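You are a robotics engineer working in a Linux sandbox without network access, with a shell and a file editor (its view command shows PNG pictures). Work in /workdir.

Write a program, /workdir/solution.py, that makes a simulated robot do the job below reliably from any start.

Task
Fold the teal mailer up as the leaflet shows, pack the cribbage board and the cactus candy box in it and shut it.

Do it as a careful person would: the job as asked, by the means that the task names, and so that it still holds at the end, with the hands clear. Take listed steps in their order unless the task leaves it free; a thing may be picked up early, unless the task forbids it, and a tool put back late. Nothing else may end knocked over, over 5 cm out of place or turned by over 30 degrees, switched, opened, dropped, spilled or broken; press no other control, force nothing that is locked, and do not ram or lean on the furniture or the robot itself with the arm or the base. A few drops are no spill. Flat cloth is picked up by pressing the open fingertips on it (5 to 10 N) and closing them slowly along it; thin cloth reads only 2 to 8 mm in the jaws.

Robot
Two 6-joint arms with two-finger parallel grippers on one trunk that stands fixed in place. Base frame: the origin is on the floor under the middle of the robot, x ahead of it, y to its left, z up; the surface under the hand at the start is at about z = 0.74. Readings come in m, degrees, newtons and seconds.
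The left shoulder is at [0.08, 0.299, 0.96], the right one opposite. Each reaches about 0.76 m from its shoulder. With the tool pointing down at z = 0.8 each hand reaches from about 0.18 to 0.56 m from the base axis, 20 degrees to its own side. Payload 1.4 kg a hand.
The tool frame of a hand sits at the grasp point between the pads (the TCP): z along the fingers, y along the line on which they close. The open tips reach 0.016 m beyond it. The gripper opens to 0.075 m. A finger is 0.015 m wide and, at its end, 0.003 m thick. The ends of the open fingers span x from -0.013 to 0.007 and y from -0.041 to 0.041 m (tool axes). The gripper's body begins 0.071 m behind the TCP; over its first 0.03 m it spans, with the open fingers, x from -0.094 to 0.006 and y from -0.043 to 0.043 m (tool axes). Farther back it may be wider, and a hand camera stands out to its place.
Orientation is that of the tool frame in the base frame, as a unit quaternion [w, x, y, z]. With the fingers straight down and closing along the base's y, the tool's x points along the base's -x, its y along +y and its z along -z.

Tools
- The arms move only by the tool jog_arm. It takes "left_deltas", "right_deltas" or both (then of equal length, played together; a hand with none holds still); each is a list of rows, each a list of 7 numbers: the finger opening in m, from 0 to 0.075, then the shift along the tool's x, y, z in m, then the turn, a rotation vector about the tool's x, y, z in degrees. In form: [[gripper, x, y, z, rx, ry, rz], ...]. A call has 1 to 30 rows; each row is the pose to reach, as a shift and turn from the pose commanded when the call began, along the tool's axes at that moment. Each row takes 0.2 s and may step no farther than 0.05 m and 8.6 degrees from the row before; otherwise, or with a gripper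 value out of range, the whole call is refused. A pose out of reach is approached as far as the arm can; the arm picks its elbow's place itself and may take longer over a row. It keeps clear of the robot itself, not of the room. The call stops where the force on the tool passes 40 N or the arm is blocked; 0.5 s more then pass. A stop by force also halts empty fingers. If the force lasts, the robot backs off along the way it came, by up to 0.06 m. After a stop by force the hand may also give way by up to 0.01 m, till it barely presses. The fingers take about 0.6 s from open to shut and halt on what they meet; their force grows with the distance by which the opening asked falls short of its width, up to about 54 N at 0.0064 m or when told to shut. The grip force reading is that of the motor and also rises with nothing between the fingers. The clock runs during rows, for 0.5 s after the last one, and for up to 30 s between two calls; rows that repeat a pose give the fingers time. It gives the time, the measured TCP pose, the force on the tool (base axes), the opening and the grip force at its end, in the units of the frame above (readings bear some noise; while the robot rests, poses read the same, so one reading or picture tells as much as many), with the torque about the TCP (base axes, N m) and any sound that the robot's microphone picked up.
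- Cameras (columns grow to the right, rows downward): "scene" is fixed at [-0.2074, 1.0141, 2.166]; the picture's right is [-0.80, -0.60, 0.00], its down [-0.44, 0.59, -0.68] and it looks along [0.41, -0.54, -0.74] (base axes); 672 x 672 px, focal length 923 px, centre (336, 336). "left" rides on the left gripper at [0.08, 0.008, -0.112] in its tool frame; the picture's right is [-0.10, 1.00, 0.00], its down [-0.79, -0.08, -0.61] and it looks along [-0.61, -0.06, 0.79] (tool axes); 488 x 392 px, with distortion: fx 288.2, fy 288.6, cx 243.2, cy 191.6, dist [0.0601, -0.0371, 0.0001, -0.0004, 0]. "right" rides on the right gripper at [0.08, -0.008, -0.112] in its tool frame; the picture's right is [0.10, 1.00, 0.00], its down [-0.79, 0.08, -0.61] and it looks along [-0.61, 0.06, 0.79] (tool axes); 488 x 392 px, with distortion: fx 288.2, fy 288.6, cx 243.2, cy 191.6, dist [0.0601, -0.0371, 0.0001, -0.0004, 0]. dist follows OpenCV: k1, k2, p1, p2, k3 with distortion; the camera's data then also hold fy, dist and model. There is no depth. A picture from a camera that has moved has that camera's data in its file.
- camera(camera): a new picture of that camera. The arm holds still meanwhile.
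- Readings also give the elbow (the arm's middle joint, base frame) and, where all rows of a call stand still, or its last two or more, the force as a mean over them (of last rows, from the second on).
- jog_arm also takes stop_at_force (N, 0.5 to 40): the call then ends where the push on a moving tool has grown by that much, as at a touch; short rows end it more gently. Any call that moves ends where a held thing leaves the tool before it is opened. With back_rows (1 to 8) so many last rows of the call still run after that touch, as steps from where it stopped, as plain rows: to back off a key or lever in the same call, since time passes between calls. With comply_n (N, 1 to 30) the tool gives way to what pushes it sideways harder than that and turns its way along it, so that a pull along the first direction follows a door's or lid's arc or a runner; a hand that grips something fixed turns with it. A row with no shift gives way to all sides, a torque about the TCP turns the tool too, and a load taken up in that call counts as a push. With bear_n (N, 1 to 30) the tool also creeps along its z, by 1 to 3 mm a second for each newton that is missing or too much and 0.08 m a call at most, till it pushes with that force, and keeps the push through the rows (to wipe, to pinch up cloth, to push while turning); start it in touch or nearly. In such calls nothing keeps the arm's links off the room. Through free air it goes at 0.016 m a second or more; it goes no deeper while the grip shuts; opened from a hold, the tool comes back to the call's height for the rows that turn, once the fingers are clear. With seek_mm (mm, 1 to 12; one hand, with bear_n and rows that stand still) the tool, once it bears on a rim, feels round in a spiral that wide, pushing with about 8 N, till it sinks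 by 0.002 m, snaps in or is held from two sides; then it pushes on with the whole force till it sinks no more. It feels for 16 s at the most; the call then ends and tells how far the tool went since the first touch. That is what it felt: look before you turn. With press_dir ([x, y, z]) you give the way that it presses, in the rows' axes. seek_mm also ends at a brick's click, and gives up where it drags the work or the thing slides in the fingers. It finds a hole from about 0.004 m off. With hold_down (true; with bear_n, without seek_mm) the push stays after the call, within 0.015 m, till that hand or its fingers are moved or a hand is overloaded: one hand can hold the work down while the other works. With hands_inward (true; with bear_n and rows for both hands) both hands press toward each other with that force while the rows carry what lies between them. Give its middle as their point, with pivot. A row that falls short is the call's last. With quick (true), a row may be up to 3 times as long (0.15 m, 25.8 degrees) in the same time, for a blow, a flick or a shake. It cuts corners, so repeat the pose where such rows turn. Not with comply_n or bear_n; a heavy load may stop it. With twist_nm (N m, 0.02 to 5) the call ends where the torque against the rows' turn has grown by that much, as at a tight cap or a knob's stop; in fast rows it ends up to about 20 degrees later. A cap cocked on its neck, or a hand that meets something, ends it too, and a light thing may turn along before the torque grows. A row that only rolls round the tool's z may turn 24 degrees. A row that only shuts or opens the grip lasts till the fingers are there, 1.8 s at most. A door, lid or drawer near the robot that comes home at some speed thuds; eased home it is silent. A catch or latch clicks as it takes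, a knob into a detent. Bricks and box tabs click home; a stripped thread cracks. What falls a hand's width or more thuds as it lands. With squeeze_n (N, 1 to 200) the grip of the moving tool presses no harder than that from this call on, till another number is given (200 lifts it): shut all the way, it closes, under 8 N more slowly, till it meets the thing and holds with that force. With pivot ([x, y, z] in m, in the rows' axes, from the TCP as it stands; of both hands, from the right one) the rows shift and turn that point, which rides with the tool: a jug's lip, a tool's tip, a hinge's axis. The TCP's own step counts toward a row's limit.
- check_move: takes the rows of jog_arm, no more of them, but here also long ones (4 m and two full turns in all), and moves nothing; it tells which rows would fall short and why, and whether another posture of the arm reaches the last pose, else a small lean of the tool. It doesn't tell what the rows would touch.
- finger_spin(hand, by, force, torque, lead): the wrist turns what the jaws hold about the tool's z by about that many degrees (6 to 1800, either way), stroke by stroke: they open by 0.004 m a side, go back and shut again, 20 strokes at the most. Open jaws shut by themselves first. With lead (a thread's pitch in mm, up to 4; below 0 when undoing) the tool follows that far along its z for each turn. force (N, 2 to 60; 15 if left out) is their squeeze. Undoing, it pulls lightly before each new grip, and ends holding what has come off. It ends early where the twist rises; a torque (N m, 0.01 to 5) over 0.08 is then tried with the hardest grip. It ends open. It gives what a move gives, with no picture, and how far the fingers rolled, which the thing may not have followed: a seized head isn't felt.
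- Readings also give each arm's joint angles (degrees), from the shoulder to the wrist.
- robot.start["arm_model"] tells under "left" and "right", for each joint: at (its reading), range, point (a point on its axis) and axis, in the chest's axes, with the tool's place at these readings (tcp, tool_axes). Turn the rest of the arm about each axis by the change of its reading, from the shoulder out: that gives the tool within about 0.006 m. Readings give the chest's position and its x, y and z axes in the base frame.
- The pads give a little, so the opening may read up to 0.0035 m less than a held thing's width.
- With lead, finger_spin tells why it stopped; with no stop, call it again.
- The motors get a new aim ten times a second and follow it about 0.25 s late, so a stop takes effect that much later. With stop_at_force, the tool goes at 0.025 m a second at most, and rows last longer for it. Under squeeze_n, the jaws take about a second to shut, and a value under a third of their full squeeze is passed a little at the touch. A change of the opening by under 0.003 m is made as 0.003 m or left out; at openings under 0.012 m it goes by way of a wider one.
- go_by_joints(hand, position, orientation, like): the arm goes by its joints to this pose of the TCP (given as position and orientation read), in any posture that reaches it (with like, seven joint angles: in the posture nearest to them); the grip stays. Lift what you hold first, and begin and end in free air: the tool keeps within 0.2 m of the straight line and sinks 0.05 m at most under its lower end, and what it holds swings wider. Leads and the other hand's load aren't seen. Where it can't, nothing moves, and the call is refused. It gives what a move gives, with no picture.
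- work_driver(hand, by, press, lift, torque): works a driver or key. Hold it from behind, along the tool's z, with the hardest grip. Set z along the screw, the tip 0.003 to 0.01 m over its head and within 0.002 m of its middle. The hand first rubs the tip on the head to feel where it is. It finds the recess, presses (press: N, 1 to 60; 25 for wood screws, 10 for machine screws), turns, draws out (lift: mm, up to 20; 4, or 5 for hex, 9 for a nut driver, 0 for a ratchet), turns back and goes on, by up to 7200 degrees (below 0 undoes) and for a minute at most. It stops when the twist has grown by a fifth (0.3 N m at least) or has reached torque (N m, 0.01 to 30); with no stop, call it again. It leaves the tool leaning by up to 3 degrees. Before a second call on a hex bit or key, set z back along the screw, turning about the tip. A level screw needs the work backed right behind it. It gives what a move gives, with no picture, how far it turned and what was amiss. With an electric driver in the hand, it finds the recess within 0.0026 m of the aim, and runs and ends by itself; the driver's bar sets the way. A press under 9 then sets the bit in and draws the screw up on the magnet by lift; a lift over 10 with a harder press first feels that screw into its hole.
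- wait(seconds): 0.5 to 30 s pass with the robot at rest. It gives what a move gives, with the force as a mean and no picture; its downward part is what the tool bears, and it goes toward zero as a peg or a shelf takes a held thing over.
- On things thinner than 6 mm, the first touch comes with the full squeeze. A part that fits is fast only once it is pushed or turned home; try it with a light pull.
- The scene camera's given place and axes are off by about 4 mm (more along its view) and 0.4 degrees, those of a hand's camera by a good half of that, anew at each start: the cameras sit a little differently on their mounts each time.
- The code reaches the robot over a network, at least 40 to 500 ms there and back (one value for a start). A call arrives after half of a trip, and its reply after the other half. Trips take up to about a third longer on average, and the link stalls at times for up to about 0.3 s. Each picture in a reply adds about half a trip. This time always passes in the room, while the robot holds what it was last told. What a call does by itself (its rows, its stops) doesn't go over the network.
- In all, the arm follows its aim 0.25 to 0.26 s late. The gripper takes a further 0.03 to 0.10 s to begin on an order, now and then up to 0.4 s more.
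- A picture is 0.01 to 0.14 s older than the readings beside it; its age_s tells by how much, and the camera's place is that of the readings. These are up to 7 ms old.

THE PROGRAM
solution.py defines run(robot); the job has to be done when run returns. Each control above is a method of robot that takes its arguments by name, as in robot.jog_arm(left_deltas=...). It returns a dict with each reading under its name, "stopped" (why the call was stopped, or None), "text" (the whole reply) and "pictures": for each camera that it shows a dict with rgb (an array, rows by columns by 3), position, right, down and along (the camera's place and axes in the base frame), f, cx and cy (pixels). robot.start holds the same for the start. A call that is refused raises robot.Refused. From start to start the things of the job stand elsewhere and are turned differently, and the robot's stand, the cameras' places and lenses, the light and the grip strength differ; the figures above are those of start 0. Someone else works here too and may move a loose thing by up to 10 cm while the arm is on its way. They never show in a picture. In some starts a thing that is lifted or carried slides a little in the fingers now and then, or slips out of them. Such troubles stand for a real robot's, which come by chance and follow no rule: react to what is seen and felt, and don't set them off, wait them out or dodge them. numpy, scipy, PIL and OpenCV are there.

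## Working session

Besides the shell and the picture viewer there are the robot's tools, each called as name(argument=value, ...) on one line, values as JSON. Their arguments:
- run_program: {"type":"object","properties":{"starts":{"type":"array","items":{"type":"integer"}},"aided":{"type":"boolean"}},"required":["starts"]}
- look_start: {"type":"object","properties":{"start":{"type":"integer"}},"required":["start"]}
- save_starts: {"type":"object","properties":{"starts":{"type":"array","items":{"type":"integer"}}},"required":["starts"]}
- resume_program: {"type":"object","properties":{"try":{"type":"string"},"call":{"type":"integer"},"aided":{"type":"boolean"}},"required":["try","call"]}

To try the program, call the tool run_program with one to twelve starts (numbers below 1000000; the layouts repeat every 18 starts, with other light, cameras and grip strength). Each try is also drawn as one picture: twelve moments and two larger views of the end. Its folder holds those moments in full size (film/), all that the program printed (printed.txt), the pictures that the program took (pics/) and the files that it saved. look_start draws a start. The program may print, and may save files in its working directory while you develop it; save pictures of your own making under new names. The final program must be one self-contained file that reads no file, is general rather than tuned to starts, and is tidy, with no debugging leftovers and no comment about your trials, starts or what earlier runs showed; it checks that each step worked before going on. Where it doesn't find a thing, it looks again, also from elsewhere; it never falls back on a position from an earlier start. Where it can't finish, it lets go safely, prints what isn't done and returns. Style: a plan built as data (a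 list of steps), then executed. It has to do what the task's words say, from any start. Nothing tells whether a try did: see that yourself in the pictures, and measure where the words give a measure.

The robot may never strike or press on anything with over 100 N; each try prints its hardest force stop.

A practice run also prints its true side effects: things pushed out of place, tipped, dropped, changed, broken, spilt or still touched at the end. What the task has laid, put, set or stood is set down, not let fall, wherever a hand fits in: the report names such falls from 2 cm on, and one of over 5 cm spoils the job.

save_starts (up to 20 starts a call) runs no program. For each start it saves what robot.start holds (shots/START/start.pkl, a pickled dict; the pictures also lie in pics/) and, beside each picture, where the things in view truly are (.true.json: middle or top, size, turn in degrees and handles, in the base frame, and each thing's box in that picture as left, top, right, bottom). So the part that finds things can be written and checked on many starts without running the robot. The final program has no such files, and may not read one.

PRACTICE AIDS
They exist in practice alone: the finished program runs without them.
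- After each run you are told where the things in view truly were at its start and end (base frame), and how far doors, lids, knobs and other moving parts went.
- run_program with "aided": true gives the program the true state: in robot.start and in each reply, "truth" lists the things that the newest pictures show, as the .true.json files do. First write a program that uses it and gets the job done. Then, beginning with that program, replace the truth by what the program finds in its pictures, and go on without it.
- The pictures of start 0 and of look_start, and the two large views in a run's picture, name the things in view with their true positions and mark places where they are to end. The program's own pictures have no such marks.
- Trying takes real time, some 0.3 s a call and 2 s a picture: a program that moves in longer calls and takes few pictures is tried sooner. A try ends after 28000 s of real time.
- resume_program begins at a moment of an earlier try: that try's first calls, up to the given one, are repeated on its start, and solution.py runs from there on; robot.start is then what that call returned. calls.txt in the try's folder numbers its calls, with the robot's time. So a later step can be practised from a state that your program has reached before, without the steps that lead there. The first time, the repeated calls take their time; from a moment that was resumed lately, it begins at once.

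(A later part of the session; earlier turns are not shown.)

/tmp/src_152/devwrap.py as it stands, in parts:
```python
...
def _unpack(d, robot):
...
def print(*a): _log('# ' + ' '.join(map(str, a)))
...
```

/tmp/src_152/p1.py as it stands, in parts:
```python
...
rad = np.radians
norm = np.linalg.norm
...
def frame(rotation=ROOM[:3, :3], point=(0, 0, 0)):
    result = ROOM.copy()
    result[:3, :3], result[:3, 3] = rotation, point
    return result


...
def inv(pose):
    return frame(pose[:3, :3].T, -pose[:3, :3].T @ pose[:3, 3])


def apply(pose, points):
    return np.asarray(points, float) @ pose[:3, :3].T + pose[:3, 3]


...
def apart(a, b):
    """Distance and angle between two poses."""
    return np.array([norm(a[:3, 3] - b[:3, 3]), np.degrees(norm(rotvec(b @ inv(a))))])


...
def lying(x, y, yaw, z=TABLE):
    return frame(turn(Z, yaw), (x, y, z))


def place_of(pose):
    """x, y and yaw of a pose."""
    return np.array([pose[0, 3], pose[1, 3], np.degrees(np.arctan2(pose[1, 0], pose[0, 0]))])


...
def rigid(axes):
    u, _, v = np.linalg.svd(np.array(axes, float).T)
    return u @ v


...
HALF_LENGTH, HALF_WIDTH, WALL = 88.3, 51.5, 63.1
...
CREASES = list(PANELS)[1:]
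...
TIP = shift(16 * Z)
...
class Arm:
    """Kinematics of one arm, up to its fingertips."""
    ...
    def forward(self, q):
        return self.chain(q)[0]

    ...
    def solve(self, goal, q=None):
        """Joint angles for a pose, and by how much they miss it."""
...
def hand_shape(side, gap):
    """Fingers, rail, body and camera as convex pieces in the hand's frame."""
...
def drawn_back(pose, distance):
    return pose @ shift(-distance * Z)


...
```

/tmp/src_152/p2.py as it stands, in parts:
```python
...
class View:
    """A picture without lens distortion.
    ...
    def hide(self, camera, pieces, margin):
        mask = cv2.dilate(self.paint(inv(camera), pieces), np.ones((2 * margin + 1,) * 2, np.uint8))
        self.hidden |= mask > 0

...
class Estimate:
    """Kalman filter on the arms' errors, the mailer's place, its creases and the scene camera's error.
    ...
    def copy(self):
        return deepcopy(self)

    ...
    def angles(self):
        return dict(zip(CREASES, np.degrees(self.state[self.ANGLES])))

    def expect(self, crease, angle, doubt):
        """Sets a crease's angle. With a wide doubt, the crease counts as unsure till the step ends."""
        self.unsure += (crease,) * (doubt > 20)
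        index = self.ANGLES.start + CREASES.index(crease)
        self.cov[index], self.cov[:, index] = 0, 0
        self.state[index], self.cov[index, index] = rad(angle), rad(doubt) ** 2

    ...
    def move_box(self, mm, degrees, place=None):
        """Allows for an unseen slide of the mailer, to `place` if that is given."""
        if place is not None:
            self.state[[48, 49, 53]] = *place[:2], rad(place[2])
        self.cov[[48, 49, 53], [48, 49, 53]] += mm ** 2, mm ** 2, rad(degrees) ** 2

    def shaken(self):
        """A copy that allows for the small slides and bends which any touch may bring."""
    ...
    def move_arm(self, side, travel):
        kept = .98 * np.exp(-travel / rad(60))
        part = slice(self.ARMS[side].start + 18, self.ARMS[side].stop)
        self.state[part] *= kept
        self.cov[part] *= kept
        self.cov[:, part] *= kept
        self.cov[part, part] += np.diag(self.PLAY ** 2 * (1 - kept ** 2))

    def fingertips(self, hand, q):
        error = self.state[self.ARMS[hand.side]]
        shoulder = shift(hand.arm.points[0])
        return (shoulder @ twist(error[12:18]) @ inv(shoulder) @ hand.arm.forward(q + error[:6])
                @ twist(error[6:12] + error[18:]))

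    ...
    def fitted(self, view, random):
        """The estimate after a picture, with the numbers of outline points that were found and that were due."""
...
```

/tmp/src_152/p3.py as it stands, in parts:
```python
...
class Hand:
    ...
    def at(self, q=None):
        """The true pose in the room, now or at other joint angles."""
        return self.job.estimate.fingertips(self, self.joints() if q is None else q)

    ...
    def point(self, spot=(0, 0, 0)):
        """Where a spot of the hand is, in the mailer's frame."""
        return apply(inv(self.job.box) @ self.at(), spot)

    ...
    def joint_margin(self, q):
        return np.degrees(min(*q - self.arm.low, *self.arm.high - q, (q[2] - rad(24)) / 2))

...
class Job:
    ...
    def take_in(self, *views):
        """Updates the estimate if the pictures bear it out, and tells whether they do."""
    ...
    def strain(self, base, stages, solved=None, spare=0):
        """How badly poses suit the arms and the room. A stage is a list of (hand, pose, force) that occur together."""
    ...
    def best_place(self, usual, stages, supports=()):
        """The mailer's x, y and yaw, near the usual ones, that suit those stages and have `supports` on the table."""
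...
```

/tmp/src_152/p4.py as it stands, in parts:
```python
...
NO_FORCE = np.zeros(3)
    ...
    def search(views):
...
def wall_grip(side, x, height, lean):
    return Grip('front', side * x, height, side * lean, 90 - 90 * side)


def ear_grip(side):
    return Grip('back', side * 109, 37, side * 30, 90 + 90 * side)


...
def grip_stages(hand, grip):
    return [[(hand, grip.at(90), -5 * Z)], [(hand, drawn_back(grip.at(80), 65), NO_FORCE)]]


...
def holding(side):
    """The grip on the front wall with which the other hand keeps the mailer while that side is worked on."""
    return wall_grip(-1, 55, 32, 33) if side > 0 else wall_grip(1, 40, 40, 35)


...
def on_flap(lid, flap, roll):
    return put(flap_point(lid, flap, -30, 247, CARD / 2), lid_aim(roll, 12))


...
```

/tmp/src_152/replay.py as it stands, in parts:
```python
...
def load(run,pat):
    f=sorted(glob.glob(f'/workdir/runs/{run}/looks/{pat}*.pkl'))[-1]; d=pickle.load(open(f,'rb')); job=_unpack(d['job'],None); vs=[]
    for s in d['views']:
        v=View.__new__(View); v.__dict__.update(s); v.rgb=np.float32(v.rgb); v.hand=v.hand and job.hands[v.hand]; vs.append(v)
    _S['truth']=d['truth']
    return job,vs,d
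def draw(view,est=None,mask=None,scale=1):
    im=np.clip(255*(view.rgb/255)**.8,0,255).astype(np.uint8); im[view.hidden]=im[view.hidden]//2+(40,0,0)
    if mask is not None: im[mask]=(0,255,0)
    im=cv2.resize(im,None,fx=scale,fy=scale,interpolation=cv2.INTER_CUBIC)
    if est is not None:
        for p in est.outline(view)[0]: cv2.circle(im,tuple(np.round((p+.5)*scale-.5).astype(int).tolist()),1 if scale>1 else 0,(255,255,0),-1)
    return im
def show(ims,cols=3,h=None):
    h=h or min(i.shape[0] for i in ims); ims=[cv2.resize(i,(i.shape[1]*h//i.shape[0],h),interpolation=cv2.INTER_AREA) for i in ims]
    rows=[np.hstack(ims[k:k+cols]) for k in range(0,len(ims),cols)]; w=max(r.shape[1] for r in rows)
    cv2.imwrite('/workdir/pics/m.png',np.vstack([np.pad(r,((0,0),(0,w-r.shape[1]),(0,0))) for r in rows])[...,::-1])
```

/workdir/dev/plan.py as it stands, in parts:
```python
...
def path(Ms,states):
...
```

```bash
cd /workdir; cat > /tmp/j1.py <<'E'
import sys,json
sys.path.insert(0,'/workdir/src')
exec(open('/workdir/src/replay.py').read())
import glob
print(grep:=[l[:200] for l in open('/workdir/runs/149_start134/log.txt') if 'tuck flap' in l or 'crease_flap' in l][:8])
st=pickle.load(open('/workdir/shots/0/start.pkl','rb'))
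arm=Arm(st,'left'); print(np.degrees(arm.low),np.degrees(arm.high))
def campose(r,n):
    d=json.load(open(f'/workdir/runs/{r}_start229/pics/{n}.json'))
    return frame(rigid([d['right'],d['down'],d['along']]),1000*np.array(d['position']))
w,x,y,z=[0.249, 0.699, 0.67, 0.013]
tool=frame(Rotation.from_quat([x,y,z,w]).as_matrix(),[422,67.7,992.3])@TIP
mount=inv(tool)@campose('153','990_left')
for r,n in (('152','978_left'),('153','990_left'),('152','996_left'),('152','1018_left')):
    p=campose(r,n)@inv(mount); print(n,p[:3,3],p[:3,2]*57.3,np.degrees(arm.solve(p)[0]))
box=lying(368,51,-93)
for p in (drawn_back(on_flap(-4.7,-1.2,12),45),on_flap(-4.7,-1.2,1)):
    p=box@p; print('ideal',p[:3,3],p[:3,2]*57.3,np.degrees(arm.solve(p)[0]))
E
python3 /tmp/j1.py
```

```text
[]
[-148.  -88.   15.  -88.    2. -118.] [173. 118. 175.  88. 178. 118.]
978_left [389.6  77.6 998.5] [ 24.7 -19.5 -47.9] [ 39.3   1.2 101.8  43.7  90.6 -52.3]
990_left [427.6  62.4 978.3] [ 20.2 -19.  -50.2] [ 36.2  13.7  90.   47.6  86.6 -55.4]
996_left [398.  100.6 997. ] [ 23.6 -17.  -49.4] [ 35.4   2.7  99.1  47.6  89.9 -50.7]
1018_left [374.2  80.  960.6] [ 16.8 -17.7 -51.9] [ 38.2   6.3 100.9  47.8  86.4 -47.8]
ideal [423.9  87.5 979.5] [ 11.  -12.5 -54.8] [ 33.6  21.8  75.4  66.4  85.7 -60.1]
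ideal [432.5  77.7 936.5] [  0.4 -11.9 -56. ] [ 31.6  35.5  63.1  74.7  80.  -60.9]
```

```bash
cd /workdir; ls -d runs/*/looks | awk -F/ '{print $2}' | tr '\n' ' ' | tail -c 900; echo; python3 - <<'E'
import re,glob,collections
rows=[]
for f in glob.glob('/workdir/runs/1[2-5][0-9]_*/log.txt'):
    step=''
    for l in open(f):
        if l.startswith('=='): step=l[3:].split('|')[0]
        m=re.match(r'\s+(\d+) LOOK (\w) (\d+)/(\d+) \w\[(.*?)\]',l)
        if m:
            d=[float(v) for v in m.group(5).split()]
            rows.append((sum(v*v for v in d)**.5,f.split('/')[3],m.group(1),m.group(3)+'/'+m.group(4),d,step))
print(len(rows))
c=collections.Counter(r[5] for r in rows); big=collections.Counter(r[5] for r in rows if r[0]>15)
for s in c: print(s,c[s],big[s], round(max(r[0] for r in rows if r[5]==s)))
for r in sorted([r for r in rows if 'flap' in r[5] or 'lid ' == r[5][-4:]],reverse=True)[:8]: print(r)
E
```

```text
 116_start24 116_start25 116_start26 116_start28 116_start31 116_start37 116_start45 117_start28 118_start31 119_start31 120_start31 121_start31 122_start31 123_start32 123_start33 123_start34 123_start35 123_start36 123_start41 123_start45 123_start47 124_start36 125_start54 125_start55 125_start56 125_start57 125_start58 125_start59 125_start60 125_start61 125_start62 125_start63 125_start64 125_start65 127_start100 127_start103 127_start104 130_start100 131_start100 132_start100 132_start103 132_start104 132_start59 132_start62 132_start64 133_start104 134_start104 135_start100 136_start100 137_start100 138_start100 138_start103 138_start104 138_start114 138_start115 138_start116 139_start118 139_start121 139_start122 139_start132 139_start134 139_start152 140_start122 142_start208 142_start217 143_start208 144_start208 147_start208 148_start114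 149_start134 150_start152 151_start116 
2799
 7 0 4
slide the blank into place  203 0 11
lift the front wall  186 0 4
make the front wall stay up  82 0 11
raise the back wall  125 0 7
make the back wall stay up  82 0 14
fold the right back ear in  135 0 13
fold the right front ear in  84 0 9
roll the right side wall over  521 25 32
press the right tab home  104 0 9
fold the left back ear in  184 1 15
fold the left front ear in  74 0 8
roll the left side wall over  204 0 11
press the left tab home  168 34 22
pack the cribbage board  74 0 5
pack the candy box  71 0 5
fold the lid's left wing in  118 0 8
fold the lid's right wing in  185 0 10
bend the tuck flap  111 0 11
shut the lid  74 0 14
raise the front wall  2 0 1
work the right tab into its slot  5 0 10
(14.0, '123_start32', '917', '61/70', [-0.0, 14.0, -0.0], 'shut the lid ')
(12.083045973594572, '132_start100', '953', '105/147', [-1.0, 12.0, -1.0], 'shut the lid ')
(12.041594578792296, '138_start100', '928', '87/115', [-1.0, 12.0, -0.0], 'shut the lid ')
(12.041594578792296, '125_start54', '838', '83/125', [-1.0, 12.0, -0.0], 'shut the lid ')
(11.445523142259598, '138_start103', '1121', '85/115', [-3.0, 11.0, -1.0], 'shut the lid ')
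(11.40175425099138, '139_start152', '829', '42/55', [-3.0, 11.0, 0.0], 'bend the tuck flap ')
(11.357816691600547, '139_start121', '1008', '72/78', [-2.0, 11.0, 2.0], 'bend the tuck flap ')
(11.224972160321824, '138_start116', '1172', '46/62', [-5.0, 10.0, 1.0], 'bend the tuck flap ')
```

```bash
cd /workdir; sed -n 1,119p src/p2.py; cat > /tmp/chi.py <<'E'
import sys
exec(open('/workdir/src/replay.py').read())
out=[]
for run in sys.argv[2:]:
    for f in sorted(glob.glob(f'/workdir/runs/{run}/looks/*_look.pkl')):
        n=os.path.basename(f)[:-4]
        try: job,vs,d=load(run,n)
        except Exception as e: continue
        before=job.estimate; h=vs[0].hand
        if not h: continue
        p=h.point(); ref=before.shaken(); ref.move_arm(h.side,norm(vs[0].joints-h.pictured_at))
        if job.take_in(*vs):
            dlt=job.estimate.state-ref.state
            out.append((float(dlt@np.linalg.solve(ref.cov,dlt)),run,n,norm(h.point()-p)))
pickle.dump(out,open(sys.argv[1],'wb'))
E
(python3 /tmp/chi.py /tmp/chi1.pkl 138_start100 138_start103 138_start104 138_start114 138_start115 138_start116 > /tmp/chi1.log 2>&1 &) ; (python3 /tmp/chi.py /tmp/chi2.pkl 139_start118 139_start121 139_start122 139_start132 139_start134 139_start152 > /tmp/chi2.log 2>&1 &); sleep 120; ls -la /tmp/chi*
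```

```text
# ------------------------------------------------------------------------------------------------------------- pictures

class View:
    """A picture without lens distortion.

    `hidden` marks the robot in it, `table` the free table top and `inside` the hollow of the folded mailer. `tint` is
    the table's hue in its light.
    """

    def __init__(self, picture):
        self.focal = np.array([picture['f'], picture.get('fy', picture['f'])])
        self.centre = np.array([picture['cx'], picture['cy']]) - .5
        self.size = np.array(picture['rgb'].shape[1::-1])
        matrix = np.r_[np.c_[np.diag(self.focal), self.centre], [Z]]
        maps = cv2.initUndistortRectifyMap(matrix, np.array(picture.get('dist', np.zeros(5)), float), None, matrix,
                                           tuple(map(int, self.size)), cv2.CV_32FC1)
        self.rgb = cv2.remap(picture['rgb'], *maps, cv2.INTER_CUBIC, borderMode=cv2.BORDER_REPLICATE).astype(np.float32)
        axes = rigid([picture[key] for key in ('right', 'down', 'along')])
        self.mount = frame(axes, 1000 * np.array(picture['position']))
        self.hand = self.joints = self.table = self.inside = self.tint = None
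        self.hidden = np.zeros(self.rgb.shape[:2], bool)

    def pixels(self, local):
        return self.focal * local[..., :2] / np.maximum(local[..., 2:], 1) + self.centre

    def rays(self, pixels):
        return np.insert((np.asarray(pixels, float) - self.centre) / self.focal, 2, 1, -1)

    def on_plane(self, camera, pixels, height):
        rays = self.rays(pixels) @ camera[:3, :3].T
        return camera[:3, 3] + rays * ((height - camera[2, 3]) / np.minimum(rays[:, 2:], -1e-3))

    def paint(self, pose, pieces, scale=1, near=15):
        """The mask of convex pieces whose frame lies at `pose` in the camera's."""
        mask = np.zeros(self.size[::-1] // scale, np.uint8)
        for piece in pieces:
            points = apply(pose, piece)
            if points[:, 2].min() < near:
                a, b = points[points[:, 2] >= near][:, None], points[points[:, 2] < near]
                if not len(a):
                    continue
                cuts = a + (b - a) * (a[..., 2:] - near) / (a[..., 2:] - b[:, 2:])
                points = np.r_[a[:, 0], cuts.reshape(-1, 3)]
            hull = cv2.convexHull((8 * ((self.pixels(points) + .5) / scale - .5)).astype(np.int32))
            cv2.fillConvexPoly(mask, hull, 1, shift=3)
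        return mask

    def hide(self, camera, pieces, margin):
        mask = cv2.dilate(self.paint(inv(camera), pieces), np.ones((2 * margin + 1,) * 2, np.uint8))
        self.hidden |= mask > 0

    def from_above(self, camera, points):
        """The colours at a grid of points of the room, and which of them are in sight."""
        local = apply(inv(camera), points)
        pixels = self.pixels(local).astype(np.float32)
        free = cv2.remap(np.uint8(~self.hidden), pixels, None, cv2.INTER_NEAREST)
        return cv2.remap(self.rgb, pixels, None, cv2.INTER_LINEAR), (free > 0) & (local[..., 2] > 30)


def tealness(rgb):
    return (rgb[..., 1:].min(-1) - rgb[..., 0]) / (rgb.max(-1) + 10)


def is_teal(rgb):
    return tealness(rgb) > .3


def fingertip_pixel(rgb, guess, reach=22):
    """The middle of the last 30 square pixels of a dark fingertip, or None if its background is not plain."""
    def share(patch, finger, ground):
        return (ground - patch) @ (ground - finger) / (norm(ground - finger) ** 2 + 1e-6)

    def grown(mask, size):
        return cv2.dilate(mask, np.ones((size, size), np.uint8))

    left, top = np.round(guess).astype(int) - reach
    window = rgb[top:top + 2 * reach + 8, left:left + 2 * reach]
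    finger = np.median(window[window.max(2) <= np.percentile(window.max(2), 8)], 0)
    ground = np.median(window[:8].reshape(-1, 3), 0)
    labels = cv2.connectedComponents(np.uint8(share(window, finger, ground) > .5))[1]
    if norm(ground - finger) < 40 or not labels[-1].any():
        return None
    mask = np.uint8(labels == np.bincount(labels[-1][labels[-1] > 0]).argmax())
    row, column = rows[0], int(columns[rows <= rows[0] + 1].mean())
    if not (6 <= row <= 2 * reach - 8 and 10 < column < 2 * reach - 10):
        return None
    patch, mask = (image[row - 6:row + 12, column - 10:column + 11] for image in (window, mask))
    ring, core = grown(mask, 9) > grown(mask, 5), grown(1 - mask, 3) == 0
    if core.sum() < 8:
        return None
    cover = share(patch, np.median(patch[core], 0), np.median(patch[ring], 0))
    fine = cv2.resize(cover * grown(mask, 5), None, fx=8, fy=8, interpolation=cv2.INTER_CUBIC) > .5
    end = np.argwhere(fine)[:30 * 64, ::-1]
    if cover[ring].std() > .15 or len(end) < 30 * 64:
        return None
    return (end.mean(0) + .5) / 8 - .5 + (left + column - 10, top + row - 6)


def teal_edges(view, pixels, normals, ranges):
    """For each point, up to three offsets along its normal at which teal ends; 1000 where there are fewer."""
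    half = np.ceil(ranges.max()) + 4
    offsets = np.arange(-half, half + .1, .5)
    at = (pixels[:, None] + normals[:, None] * offsets[:, None]).T[::-1]
    red, green, blue = np.moveaxis(view.rgb, 2, 0)
    amount, teal, hidden = (map_coordinates(image, at, order=1, cval=np.nan).T for image in (
        np.maximum((green + blue) / 2 - red, 0), tealness(view.rgb), np.float32(view.hidden)))
    drop = np.nan_to_num((amount[:, 4:-8] - amount[:, 8:-4]) / (np.maximum(amount[:, :-12], amount[:, 2:-10]) + 10))
    beyond = np.minimum(np.minimum(teal[:, 8:-4], teal[:, 10:-2]), teal[:, 12:])
    offsets = offsets[6:-6]
    good = (drop > .2) & (teal[:, 1:-11] > .3) & (beyond < .3) & (hidden[:, 6:-6] < .5)
    good &= (drop >= np.roll(drop, 1, 1)) & (drop > np.roll(drop, -1, 1)) & (abs(offsets) <= ranges[:, None] + .5)
    best = np.argsort(-drop * good, 1)[:, :3].clip(1, len(offsets) - 2)
    before, peak, after = (np.take_along_axis(drop, best + k, 1) for k in (-1, 0, 1))
    fraction = np.clip(.5 * (before - after) / np.minimum(before - 2 * peak + after, -1e-6), -1, 1)
    return np.where(np.take_along_axis(good, best, 1), offsets[best] + fraction / 2 + .3, 1000)

-rw-r--r-- 1 agent agent 638 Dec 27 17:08 /tmp/chi.py
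-rw-r--r-- 1 agent agent   0 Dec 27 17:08 /tmp/chi1.log
-rw-r--r-- 1 agent agent   0 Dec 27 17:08 /tmp/chi2.log
```

```bash
cd /workdir; cat > /tmp/gs.py <<'E'
import sys,re
exec(open('/workdir/src/replay.py').read())
def cks(run,step):
    for l in open(f'/workdir/runs/{run}/log.txt'):
        if l.startswith('== '+step):
            n=int(re.search(r'call (\d+)',l).group(1)); t=float(re.search(r't=(\d+)',l).group(1))
            for f in glob.glob('/workdir/ck2/*.pkl'):
                if abs(float(os.path.basename(f).split('_')[0])-t)<1:
                    d=pickle.load(open(f,'rb'))
                    if d['n']==n: yield _unpack(d,None); break
if __name__=='__main__':
  for run in '138_start100 138_start103 138_start104 138_start114 138_start115 138_start116 139_start118 139_start121 139_start122 139_start132 139_start134 139_start152 142_start208 142_start217'.split():
    for job in cks(run,'make the back wall stay up'):
        hand,grip=job.left,ear_grip(-1)
        a=job.angles['back']; ang=np.clip(a+6,58,90)
        aw=lambda b: frame(grip.at(ang)[:3,:3],apply(grip.at(a),-b*Z))
        new=[[(hand,grip.at(90),-5*Z)],[(hand,aw(65),NO_FORCE)],[(hand,grip.at(ang),NO_FORCE)]]
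        def mm(box):
            r=[hand.solve(box@p) for p in (aw(65),aw(10),grip.at(ang))]
            return np.round([hand.joint_margin(q)-m for q,m in r])
        p=job.best_place((350,20,-90),new,[(0,-HALF_WIDTH)])
        print(run,place_of(job.box),round(a),'old %.2f new %.2f'%(job.strain(job.box,grip_stages(hand,grip)),job.strain(job.box,new)),mm(job.box),'at 347',mm(lying(347,15,-90)),'best',p,'%.2f'%job.strain(lying(*p),new),mm(lying(*p)))
E
python3 /tmp/gs.py; ls -la /tmp/chi*.pkl
```

```text
138_start100 [360.3 108.  -66.1] 49 old 0.00 new 0.00 [19. 18. 17.] at 347 [-7. 14. 17.] best [340.2  18.3 -85.9] 0.00 [ 7. 18. 17.]
138_start103 [377.4  55.5 -69.3] 50 old 0.23 new 0.23 [19. 13. 11.] at 347 [10. 22. 21.] best [350.  20. -90.] 0.00 [ 9. 23. 22.]
138_start104 [377.   56.5 -68.1] 48 old 0.02 new 0.02 [15. 14. 13.] at 347 [-76.   5.   8.] best [342.4  14.7 -80.4] 0.00 [ 7. 18. 17.]
138_start114 [369.6  54.3 -71.9] 49 old 0.10 new 0.10 [19. 13. 12.] at 347 [ 5. 19. 20.] best [345.7  20.2 -88. ] 0.00 [ 8. 20. 19.]
138_start115 [374.5  63.1 -66.9] 49 old 0.21 new 0.21 [19. 13. 11.] at 347 [-38.   9.  13.] best [345.5  23.1 -82.4] 0.00 [ 7. 19. 18.]
138_start116 [362.2  90.1 -67. ] 47 old 0.00 new 0.00 [16. 15. 14.] at 347 [-63.   7.  11.] best [340.2  20.4 -81.9] 0.00 [ 7. 16. 15.]
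139_start118 [360.1 104.1 -67.3] 48 old 0.00 new 0.00 [17. 19. 18.] at 347 [-15.  13.  16.] best [338.4  20.2 -85.5] 0.00 [ 7. 20. 19.]
139_start121 [376.1  58.7 -68.8] 49 old 0.11 new 0.11 [19. 14. 12.] at 347 [11. 22. 22.] best [350.  20. -90.] 0.00 [ 9. 23. 22.]
139_start122 [377.   56.8 -69.1] 51 old 0.58 new 0.58 [17. 11.  9.] at 347 [-39.   8.  11.] best [341.9  18.5 -82.9] 0.00 [ 7. 17. 16.]
139_start132 [361.1  63.8 -70.6] 50 old 0.39 new 0.39 [17. 11. 10.] at 347 [ 4. 19. 19.] best [348.4  17.8 -87.9] 0.00 [ 7. 18. 17.]
139_start134 [368.8  79.8 -68.1] 51 old 0.00 new 0.00 [15. 15. 14.] at 347 [-47.   8.  11.] best [342.5  15.1 -82.4] 0.00 [ 7. 17. 16.]
139_start152 [366.6  88.8 -68.4] 51 old 0.00 new 0.00 [14. 16. 15.] at 347 [-41.   8.  11.] best [343.8  19.2 -82.3] 0.00 [ 7. 16. 15.]
142_start208 [358.9 107.7 -66.6] 50 old 0.00 new 0.00 [18. 19. 17.] at 347 [-18.  12.  15.] best [338.4  19.  -85.4] 0.00 [ 7. 19. 18.]
142_start217 [375.3  55.  -69.6] 50 old 0.24 new 0.24 [18. 12. 11.] at 347 [-22.  11.  14.] best [342.7  18.1 -84.3] 0.00 [ 7. 19. 18.]
-rw-r--r-- 1 agent agent 18164 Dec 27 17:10 /tmp/chi2.pkl
```

```bash
cd /workdir; cat > /tmp/gs2.py <<'E'
exec(open('/tmp/gs.py').read().split("if __name__")[0])
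runs='138_start100 138_start103 138_start104 138_start114 138_start115 138_start116 139_start118 139_start121 139_start122 139_start132 139_start134 139_start152 142_start208 142_start217'.split()
for step,side,grip in (('make the front wall stay up',-1,wall_grip(-1,30,19.5,14)),('raise the back wall',1,wall_grip(1,30,22,0)),('fold the right back ear',-1,holding(1)),("fold the lid's left",1,wall_grip(1,40,40,35))):
    o=[]
    for run in runs:
      for job in cks(run,step):
        hand=job.hands[side]
        a=job.angles[grip.crease]; ang=np.clip(a+6*(grip.crease=='back'),58,90)
        aw=lambda b: frame(grip.at(ang)[:3,:3],apply(grip.at(a),-b*Z))
        new=[[(hand,grip.at(90),-5*Z)],[(hand,aw(65),NO_FORCE)]]
        o.append('%d:%.2f>%.2f'%(a,job.strain(job.box,grip_stages(hand,grip)),job.strain(job.box,new)))
    print(step,' '.join(o))
r=[x for k in (1,2) if os.path.exists(f'/tmp/chi{k}.pkl') for x in pickle.load(open(f'/tmp/chi{k}.pkl','rb'))]
print(len(r),np.percentile([x[0] for x in r],[50,90,97,99]))
for x in sorted(r,reverse=True)[:14]: print(x)
E
python3 /tmp/gs2.py
```

```text
make the front wall stay up 58:0.00>0.00 59:0.00>0.63 56:0.00>0.00 59:0.00>0.00 60:0.00>0.00 59:0.00>0.00 57:0.00>0.00 58:0.00>1.23 58:0.00>0.00 60:0.00>0.00 59:0.00>0.00 57:0.00>0.00 58:0.00>0.00 58:0.00>0.00
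raise the back wall 83:0.00>0.00 84:0.00>0.00 83:0.00>0.00 83:0.00>0.00 83:0.00>0.00 84:0.00>0.00 85:0.00>0.00 80:0.00>0.00 80:0.00>0.00 115:0.00>0.00 83:0.00>0.00 83:0.00>0.00 83:0.00>0.00 84:0.00>0.00 82:0.00>0.00 85:0.00>0.00 83:0.00>0.00 82:0.00>0.00
fold the right back ear 82:0.00>0.00 82:0.00>0.00 82:0.00>0.00 82:0.00>0.00 82:0.00>0.00 79:0.00>0.00 81:0.00>0.00 82:0.00>0.00 82:0.00>0.00 82:0.00>0.00 83:0.00>0.00 82:0.00>0.00 84:0.00>0.00 82:0.00>0.00 82:0.00>0.00
fold the lid's left 88:0.00>0.00 90:0.00>0.00 89:0.00>0.00 89:0.00>0.00 89:0.00>0.00 90:0.00>0.00 89:0.00>0.00 89:0.00>0.00 90:0.00>0.00 89:0.00>0.00 87:0.00>0.00
801 [ 3.1 11.1 18.7 31.1]
(54.659098110567925, '138_start103', '915_look', np.float64(22.901682746602724))
(44.24829235975735, '139_start132', '742_look', np.float64(20.73426896246792))
(43.82934327136047, '138_start114', '492_look', np.float64(7.399151188361056))
(42.99509408082775, '139_start121', '851_look', np.float64(21.239936209073235))
(41.4077915383013, '138_start114', '720_look', np.float64(21.18202212168679))
(37.06145592218418, '138_start103', '926_look', np.float64(21.924045409702266))
(36.89770422652552, '139_start134', '657_look', np.float64(8.278271738718226))
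(34.5819773869791, '139_start118', '693_look', np.float64(18.720071004013658))
(31.116725912305387, '138_start100', '654_look', np.float64(8.095764911392912))
(29.711115507238727, '138_start100', '733_look', np.float64(17.850115028780575))
(29.08231714014065, '138_start103', '555_look', np.float64(1.7795954821993725))
(28.806651822211915, '139_start132', '733_look', np.float64(16.287395152859183))
(27.407055174645805, '138_start114', '711_look', np.float64(16.543771902646228))
(24.548032793496173, '138_start114', '428_look', np.float64(6.444333314804905))
```

```bash
cd /workdir; cat > /tmp/w1.py <<'E'
import sys,json,re
exec(open('/workdir/src/replay.py').read())
from PIL import Image
def donor(run):
    L=open(f'/workdir/runs/{run}/log.txt').read().split('== bend the tuck flap')[1].split('\n==')[0]
    ns=[int(n) for n in re.findall(r'(\d+) LOOK l ',L)]
    return load(run,f'{ns[-1]}_look')
def pic(r,n):
    d=json.load(open(f'/workdir/runs/{r}_start229/pics/{n}.json')); d['rgb']=np.array(Image.open(f'/workdir/runs/{r}_start229/pics/{n}.png').convert('RGB')); return d
w,x,y,z=[0.249, 0.699, 0.67, 0.013]
tool=frame(Rotation.from_quat([x,y,z,w]).as_matrix(),[422,67.7,992.3])@TIP
mount=inv(tool)@View(pic('153','990_left')).mount
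ims=[]
for run in ('138_start100','139_start121','139_start152'):
    job,vs,d=donor(run); h=job.left
    v=View(pic('152','978_left')); v.hand=h; v.joints=h.arm.solve(v.mount@inv(mount))[0]; v.mount=mount
    v.hide(v.mount,hand_shape(-1,45)[:-2],4)
    h.pictured_at=v.joints
    print(run,{k:round(a) for k,a in job.angles.items() if k in('lid','flap','back','left wing','right wing')},np.degrees(np.sqrt(np.diag(job.estimate.cov)[54:70])).round(1))
    est=job.estimate.copy(); est.move_box(0,0,(368,51,-93)); est.expect('lid',5,4); est.expect('flap',0,2)
    # loose fit to find the modes
    res=[]
    for k in range(12):
        e=est.copy(); e.cov[:24,:24]*=0; e.cov[:24,24:]=0; e.cov[24:,:24]=0; e.cov[:24,:24]=Estimate().cov[:24,:24]; e.state[:24]=0
        e.state[14]=-15
        n,f,du=e.fitted(v,job.random)
        p=inv(n.box)@n.fingertips(h,v.joints)
        res.append((f,du,p,n))
    res.sort(key=lambda r:r[1]-2*r[0])
    for f,du,p,n in res[:12:2]: print('  ',f,du,p[:3,3],p[:3,2]*57.3,round(n.angles['lid']),round(n.angles['flap']))
    ims.append(draw(v,res[0][3],scale=2))
    break
show(ims,1)
E
python3 /tmp/w1.py
```

```text
138_start100 {'back': 90, 'lid': -2, 'flap': 1, 'left wing': 90, 'right wing': 90} [0.2 0.2 0.4 1.  1.2 1.2 0.3 1.1 1.2 1.3 1.4 1.4 0.4 1.2 1.4 6. ]
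   112 124 [-43.3  18.6 238.2] [ 13.2  22.3 -51.1] 1 0
   111 124 [-43.3  18.8 238.4] [ 13.2  22.2 -51.1] 1 0
   111 124 [-43.3  18.5 238.3] [ 13.2  22.3 -51.1] 1 0
   110 124 [-43.3  18.8 238.4] [ 13.2  22.2 -51.1] 1 0
   110 124 [-43.3  18.8 238.4] [ 13.2  22.2 -51.1] 1 0
   110 124 [-43.3  18.8 238.4] [ 13.2  22.2 -51.1] 1 0
```

View /workdir/pics/m.png

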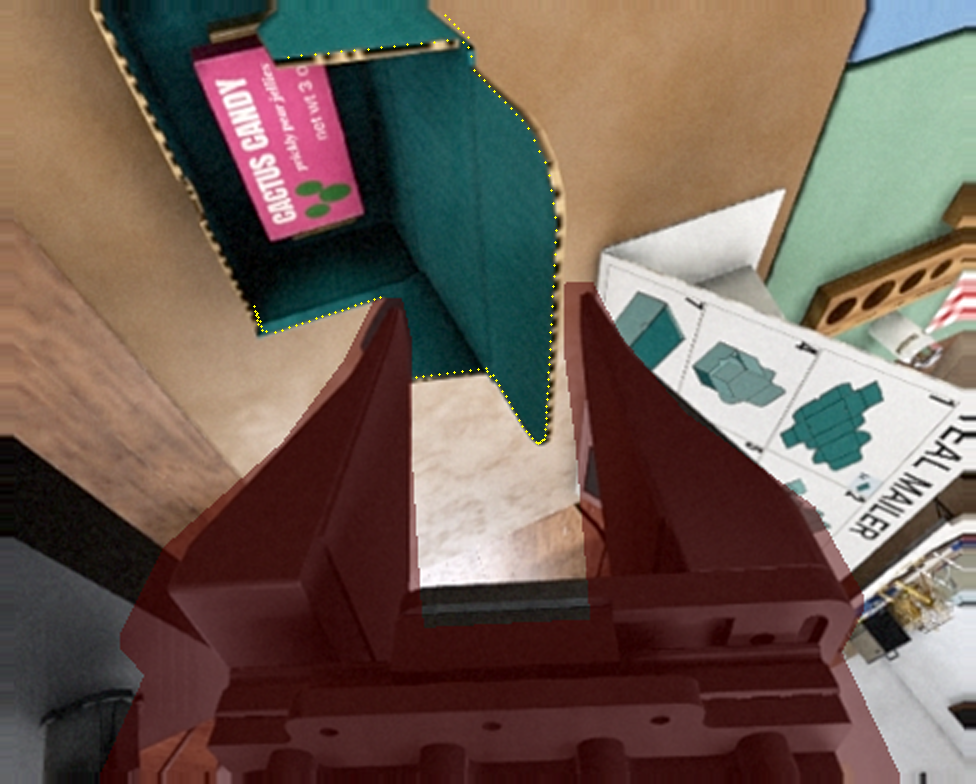

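```bash
cd /workdir; cat > /tmp/w2.py <<'E'
exec(open('/tmp/w1.py').read().split('ims=[]')[0])
for run in ('138_start100','139_start121','139_start152'):
  for lid in (1,4,7,10):
    job,vs,d=donor(run); h=job.left
    v=View(pic('152','978_left')); v.hand=h; v.joints=h.arm.solve(v.mount@inv(mount))[0]; v.mount=mount
    v.hide(v.mount,hand_shape(-1,45)[:-2],4)
    est=job.estimate.copy(); est.move_box(0,0,(368,51,-93)); est.expect('lid',5,4); est.expect('flap',0,2)
    e=est.copy(); e.cov[:24,24:]=0; e.cov[24:,:24]=0; e.cov[:24,:24]=Estimate().cov[:24,:24]; e.state[:24]=0; e.state[14]=-15
    n=max((e.fitted(v,job.random) for _ in range(4)),key=merit)[0]
    good=inv(n.box)@n.fingertips(h,v.joints)
    prior=job.estimate.copy(); prior.state=n.state.copy(); prior.state[54+CREASES.index('lid')]=rad(lid)
    h.pictured_at=v.joints+rad(25)
    o=[]
    for k in range(5):
        job.estimate=prior.copy(); pa=h.pictured_at
        ok=job.take_in(v); h.pictured_at=pa; n2=job.estimate
        p=inv(n2.box)@n2.fingertips(h,v.joints); ref=prior.shaken(); ref.move_arm(-1,rad(60)); dl=n2.state-ref.state
        o.append(f"{'' if ok else 'BAD'}{(p[:3,3]-good[:3,3]).round()} {apart(p,good)[1]:.1f}° lid{n2.angles['lid']:.0f} chi{dl@np.linalg.solve(ref.cov,dl):.0f}")
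    print(run,lid,' | '.join(o))
E
python3 /tmp/w2.py
```

```text
138_start100 1 [ 0. -0. -0.] 0.0° lid1 chi0 | [ 0. -0. -0.] 0.0° lid1 chi0 | [ 0. -0. -0.] 0.0° lid1 chi0 | [ 0. -0. -0.] 0.0° lid1 chi0 | [ 0. -0. -0.] 0.0° lid1 chi0
138_start100 4 [ 1.  0. -0.] 0.1° lid1 chi1 | [ 1.  0. -0.] 0.1° lid1 chi1 | [ 1.  0. -0.] 0.1° lid1 chi1 | [ 1.  0. -0.] 0.1° lid1 chi1 | [ 1.  0. -0.] 0.1° lid1 chi1
138_start100 7 [ 1. -0. -0.] 0.1° lid1 chi4 | [ 1. -0. -0.] 0.1° lid1 chi4 | [ 1. -0. -0.] 0.1° lid1 chi4 | [ 1. -0. -0.] 0.1° lid1 chi4 | [ 1. -0. -0.] 0.1° lid1 chi4
138_start100 10 [ 1. -0. -0.] 0.1° lid2 chi8 | [ 1. -1. -0.] 0.1° lid2 chi8 | [ 1. -0. -0.] 0.1° lid2 chi8 | [ 1. -0. -0.] 0.1° lid2 chi8 | [ 1. -0. -0.] 0.1° lid2 chi8
139_start121 1 [ 0. -0. -0.] 0.0° lid1 chi0 | [ 0. -0. -0.] 0.0° lid1 chi0 | [ 0. -0. -0.] 0.0° lid1 chi0 | [ 0. -0. -0.] 0.0° lid1 chi0 | [ 0. -0. -0.] 0.0° lid1 chi0
139_start121 4 [ 1.  0. -0.] 0.2° lid1 chi2 | [ 1.  0. -0.] 0.2° lid1 chi2 | [ 1.  0. -0.] 0.2° lid1 chi2 | [ 1.  0. -1.] 0.2° lid1 chi2 | [ 1.  0. -1.] 0.2° lid1 chi2
139_start121 7 [ 1.  0. -1.] 0.2° lid1 chi5 | [ 1.  0. -1.] 0.2° lid1 chi5 | [ 1.  0. -1.] 0.2° lid1 chi5 | [ 1.  0. -1.] 0.2° lid1 chi5 | [ 1.  0. -1.] 0.2° lid1 chi5
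139_start121 10 [ 1.  0. -1.] 0.3° lid1 chi10 | [ 1.  0. -1.] 0.3° lid1 chi10 | [ 1.  0. -1.] 0.3° lid1 chi10 | [ 1.  0. -1.] 0.3° lid1 chi10 | [ 1.  0. -1.] 0.3° lid1 chi10
139_start152 1 [ 0.  0. -0.] 0.0° lid1 chi0 | [ 0.  0. -0.] 0.0° lid1 chi0 | [ 0. -0. -0.] 0.0° lid1 chi0 | [ 0.  0. -0.] 0.0° lid1 chi0 | [ 0.  0. -0.] 0.0° lid1 chi0
139_start152 4 [ 1. -3. -0.] 0.2° lid3 chi5 | [ 1. -3. -0.] 0.2° lid3 chi5 | [ 1. -3. -0.] 0.2° lid3 chi5 | [ 1. -3. -0.] 0.2° lid3 chi5 | [ 1. -3. -0.] 0.2° lid3 chi5
139_start152 7 [ 1. -0. -0.] 0.1° lid1 chi4 | [ 1. -0. -0.] 0.1° lid1 chi4 | [ 1. -0. -0.] 0.1° lid1 chi4 | [ 1. -0. -0.] 0.1° lid1 chi4 | [ 1. -0. -0.] 0.1° lid1 chi4
139_start152 10 [ 1. -0. -0.] 0.1° lid2 chi8 | [ 1. -0. -0.] 0.1° lid2 chi8 | [ 1. -0. -0.] 0.1° lid2 chi8 | [ 1. -0. -0.] 0.1° lid2 chi8 | [ 1. -0. -0.] 0.1° lid2 chi8
```

```bash
cd /workdir; cat > /tmp/w3.py <<'E'
exec(open('/tmp/w1.py').read().split('ims=[]')[0])
ims=[]
for r,nm,gap,pl in (('152','966_left',3,(368,51,-93)),('152','973_left',30,(368,51,-93)),('152','978_left',45,(368,51,-93)),('153','990_left',0,(368,51,-93)),('152','996_left',45,(375,72,-93))):
    job,vs,d=donor('138_start100'); h=job.left
    v=View(pic(r,nm)); v.hand=h; v.joints=h.arm.solve(v.mount@inv(mount))[0]; v.mount=mount
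    v.hide(v.mount,hand_shape(-1,gap)[:-2],4)
    est=job.estimate.copy(); est.move_box(0,0,pl); est.expect('lid',0,4); est.expect('flap',0,2)
    e=est.copy(); e.cov[:24,24:]=0; e.cov[24:,:24]=0; e.cov[:24,:24]=Estimate().cov[:24,:24]; e.state[:24]=0; e.state[14]=-15
    n,f,du=max((e.fitted(v,job.random) for _ in range(10)),key=merit)
    p=inv(n.box)@n.fingertips(h,v.joints); rd=inv(lying(*pl))@h.arm.forward(v.joints)
    print(nm,f,du,p[:3,3],p[:3,2]*57.3,round(n.angles['lid']),round(n.angles['flap']),'read',rd[:3,3],rd[:3,2]*57.3)
    ims.append(draw(v,n))
show(ims,3)
E
python3 /tmp/w3.py
```

```text
966_left 40 46 [-15.9 -52.   34.7] [ 37.4   0.4 -43.4] -3 0 read [-16.4 -57.9  63.3] [ 38.2   3.7 -42.5]
973_left 91 112 [-81.1 -52.2  99. ] [ 32.8  -1.1 -46.9] -1 0 read [-71.1 -51.7 116.4] [ 36.4   4.8 -44. ]
978_left 111 124 [-43.3  19.5 238.6] [ 13.2  22.  -51.3] 1 0 read [-27.7  20.2 258.5] [ 18.2  25.7 -47.9]
990_left 112 127 [-31.7  58.3 220.3] [ 12.6  17.5 -53.1] -3 -1 read [-14.5  59.  238.3] [ 17.9  21.1 -50.2]
996_left 108 133 [-40.3  23.7 237.1] [ 13.2  19.4 -52.3] 3 1 read [-29.8  21.5 257. ] [ 15.7  24.5 -49.4]
```

View /workdir/pics/m.png

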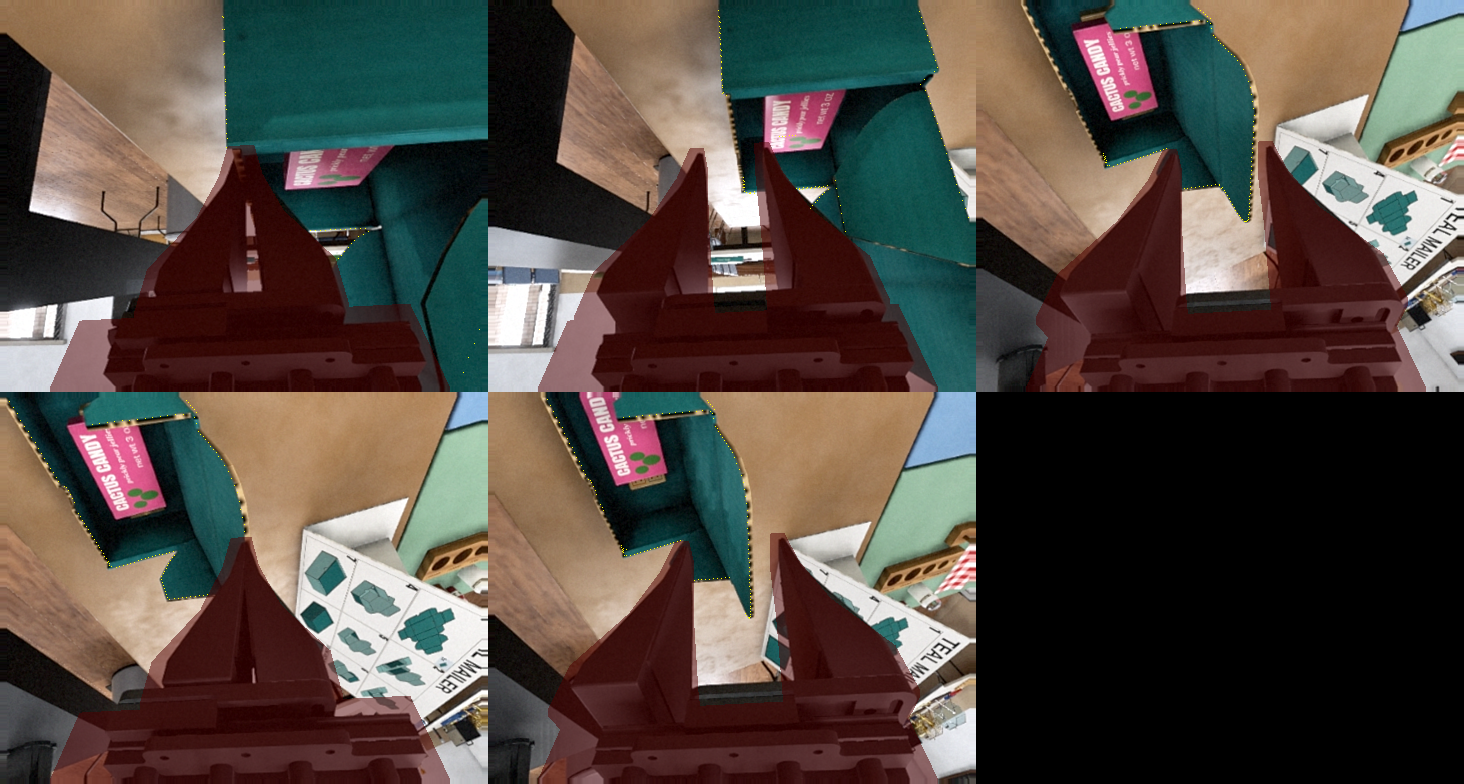

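```bash
cd /workdir; python3 - <<'E'
import re,glob,numpy as np
for f in sorted(glob.glob('/workdir/runs/1[2-5][0-9]_*/log.txt')):
    step='';box=None;o=[]
    for l in open(f):
        if l.startswith('=='): step=l[3:].split('|')[0]
        m=re.search(r'box\[(.*?)\]',l)
        if m: box=[float(v) for v in m.group(1).split()]
        m=re.search(r'ITEM (\w+) \d+v \[(.*?)\] err\[(.*?)\]',l)
        if m and step.startswith('pack'):
            p=[float(v) for v in m.group(2).split()]
            z=(complex(p[0]-box[0],p[1]-box[1]))*np.exp(-1j*np.radians(box[2]))
            if abs(z)<90: o.append(f"{m.group(1)[:2]}({z.real:.0f},{z.imag:.0f},{(p[2]-box[2]+90)%180-90:.0f}) e[{m.group(3)}]")
    if o: print(f.split('/')[3],' '.join(o))
E
```

```text
123_start32 cr(0,3,1) e[-3 -1 -0] ca(-5,1,0) e[-4 3 0]
123_start33 cr(5,1,0) e[1 -1 -0] ca(-5,-2,1) e[1 3 1]
123_start34 cr(7,2,-1) e[-3 1 0] ca(-3,-1,2) e[-4 7 1]
123_start35 cr(0,2,-1) e[-8 1 0] ca(-3,0,0) e[-8 4 0]
123_start36 cr(2,5,0) e[-1 4 -0] ca(-5,-1,1) e[-2 7 1]
123_start41 cr(8,-0,0) e[-0 -5 -0] ca(-4,-1,0) e[1 -1 -0]
123_start45 cr(9,2,-1) e[-6 -0 -1] ca(-4,0,0) e[-8 2 1]
123_start47 cr(4,2,0) e[8 5 -1] ca(-4,-2,0) e[7 10 0]
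125_start54 cr(3,4,0) e[-2 2 -0] ca(-5,-2,1) e[-1 6 1]
125_start55 cr(4,2,0) e[2 -3 -0] ca(-2,-2,2) e[1 2 1]
125_start56 cr(2,3,-1) e[1 -4 -1] ca(-0,-3,2) e[1 -0 1]
125_start57 cr(1,3,1) e[3 -1 1] ca(-4,-1,3) e[3 3 2]
125_start58 cr(9,1,0) e[1 13 -1] ca(-4,-1,2) e[-0 16 1]
125_start59 cr(4,3,0) e[2 -3 -0] ca(1,2,0) e[1 0 0]
125_start60 cr(1,3,-1) e[-3 -4 0] ca(-6,-2,2) e[-4 -0 0]
125_start61 cr(2,2,1) e[3 4 -0] ca(-5,0,1) e[2 5 0]
125_start62 cr(3,3,-1) e[1 0 -0] ca(-3,-1,2) e[1 4 1]
125_start63 cr(6,2,-1) e[8 -6 0] ca(-5,1,0) e[8 -3 -0]
125_start64 cr(-1,1,0) e[0 4 -0] ca(-4,-3,1) e[0 6 0]
125_start65 cr(4,3,0) e[4 -7 -0] ca(-3,-2,0) e[3 -4 -0]
127_start100 cr(6,2,0) e[1 2 -1] ca(-4,3,0) e[1 5 1]
127_start104 cr(3,2,0) e[-1 -14 -0] ca(-1,1,0) e[-2 -11 -1]
132_start100 cr(5,3,0) e[-0 2 -0] ca(-3,2,2) e[0 5 1]
132_start59 cr(4,2,-1) e[1 -3 -1] ca(1,3,1) e[-0 0 0]
132_start62 cr(2,3,0) e[-1 1 0] ca(-5,1,2) e[-1 6 -0]
132_start64 cr(3,1,1) e[-2 5 -0] ca(-2,0,0) e[-2 7 -1]
138_start100 cr(7,1,0) e[0 2 -0] ca(-3,1,0) e[0 4 1]
138_start103 cr(2,4,0) e[-3 2 -0] ca(-7,2,0) e[-3 4 0]
138_start104 cr(2,1,0) e[-1 -12 -0] ca(1,-3,0) e[-2 -11 0]
138_start114 cr(4,4,0) e[3 1 -0] ca(-3,0,2) e[3 4 1]
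138_start115 cr(3,3,-1) e[4 2 -1] ca(-4,-3,1) e[3 4 0]
138_start116 cr(7,2,-1) e[-4 2 -0] ca(-3,-3,0) e[-6 6 0]
139_start118 cr(3,4,0) e[-1 -7 -0] ca(-1,0,1) e[-2 -5 -0]
139_start121 cr(3,3,-1) e[1 -1 -1] ca(-5,0,1) e[-0 3 -1]
139_start132 cr(8,2,-1) e[-5 12 -0] ca(-6,-3,2) e[-5 15 0]
139_start134 cr(2,1,0) e[-5 -1 -0] ca(-4,-1,1) e[-7 1 -1]
139_start152 cr(2,-0,1) e[4 6 -0] ca(-3,1,0) e[4 10 -1]
```

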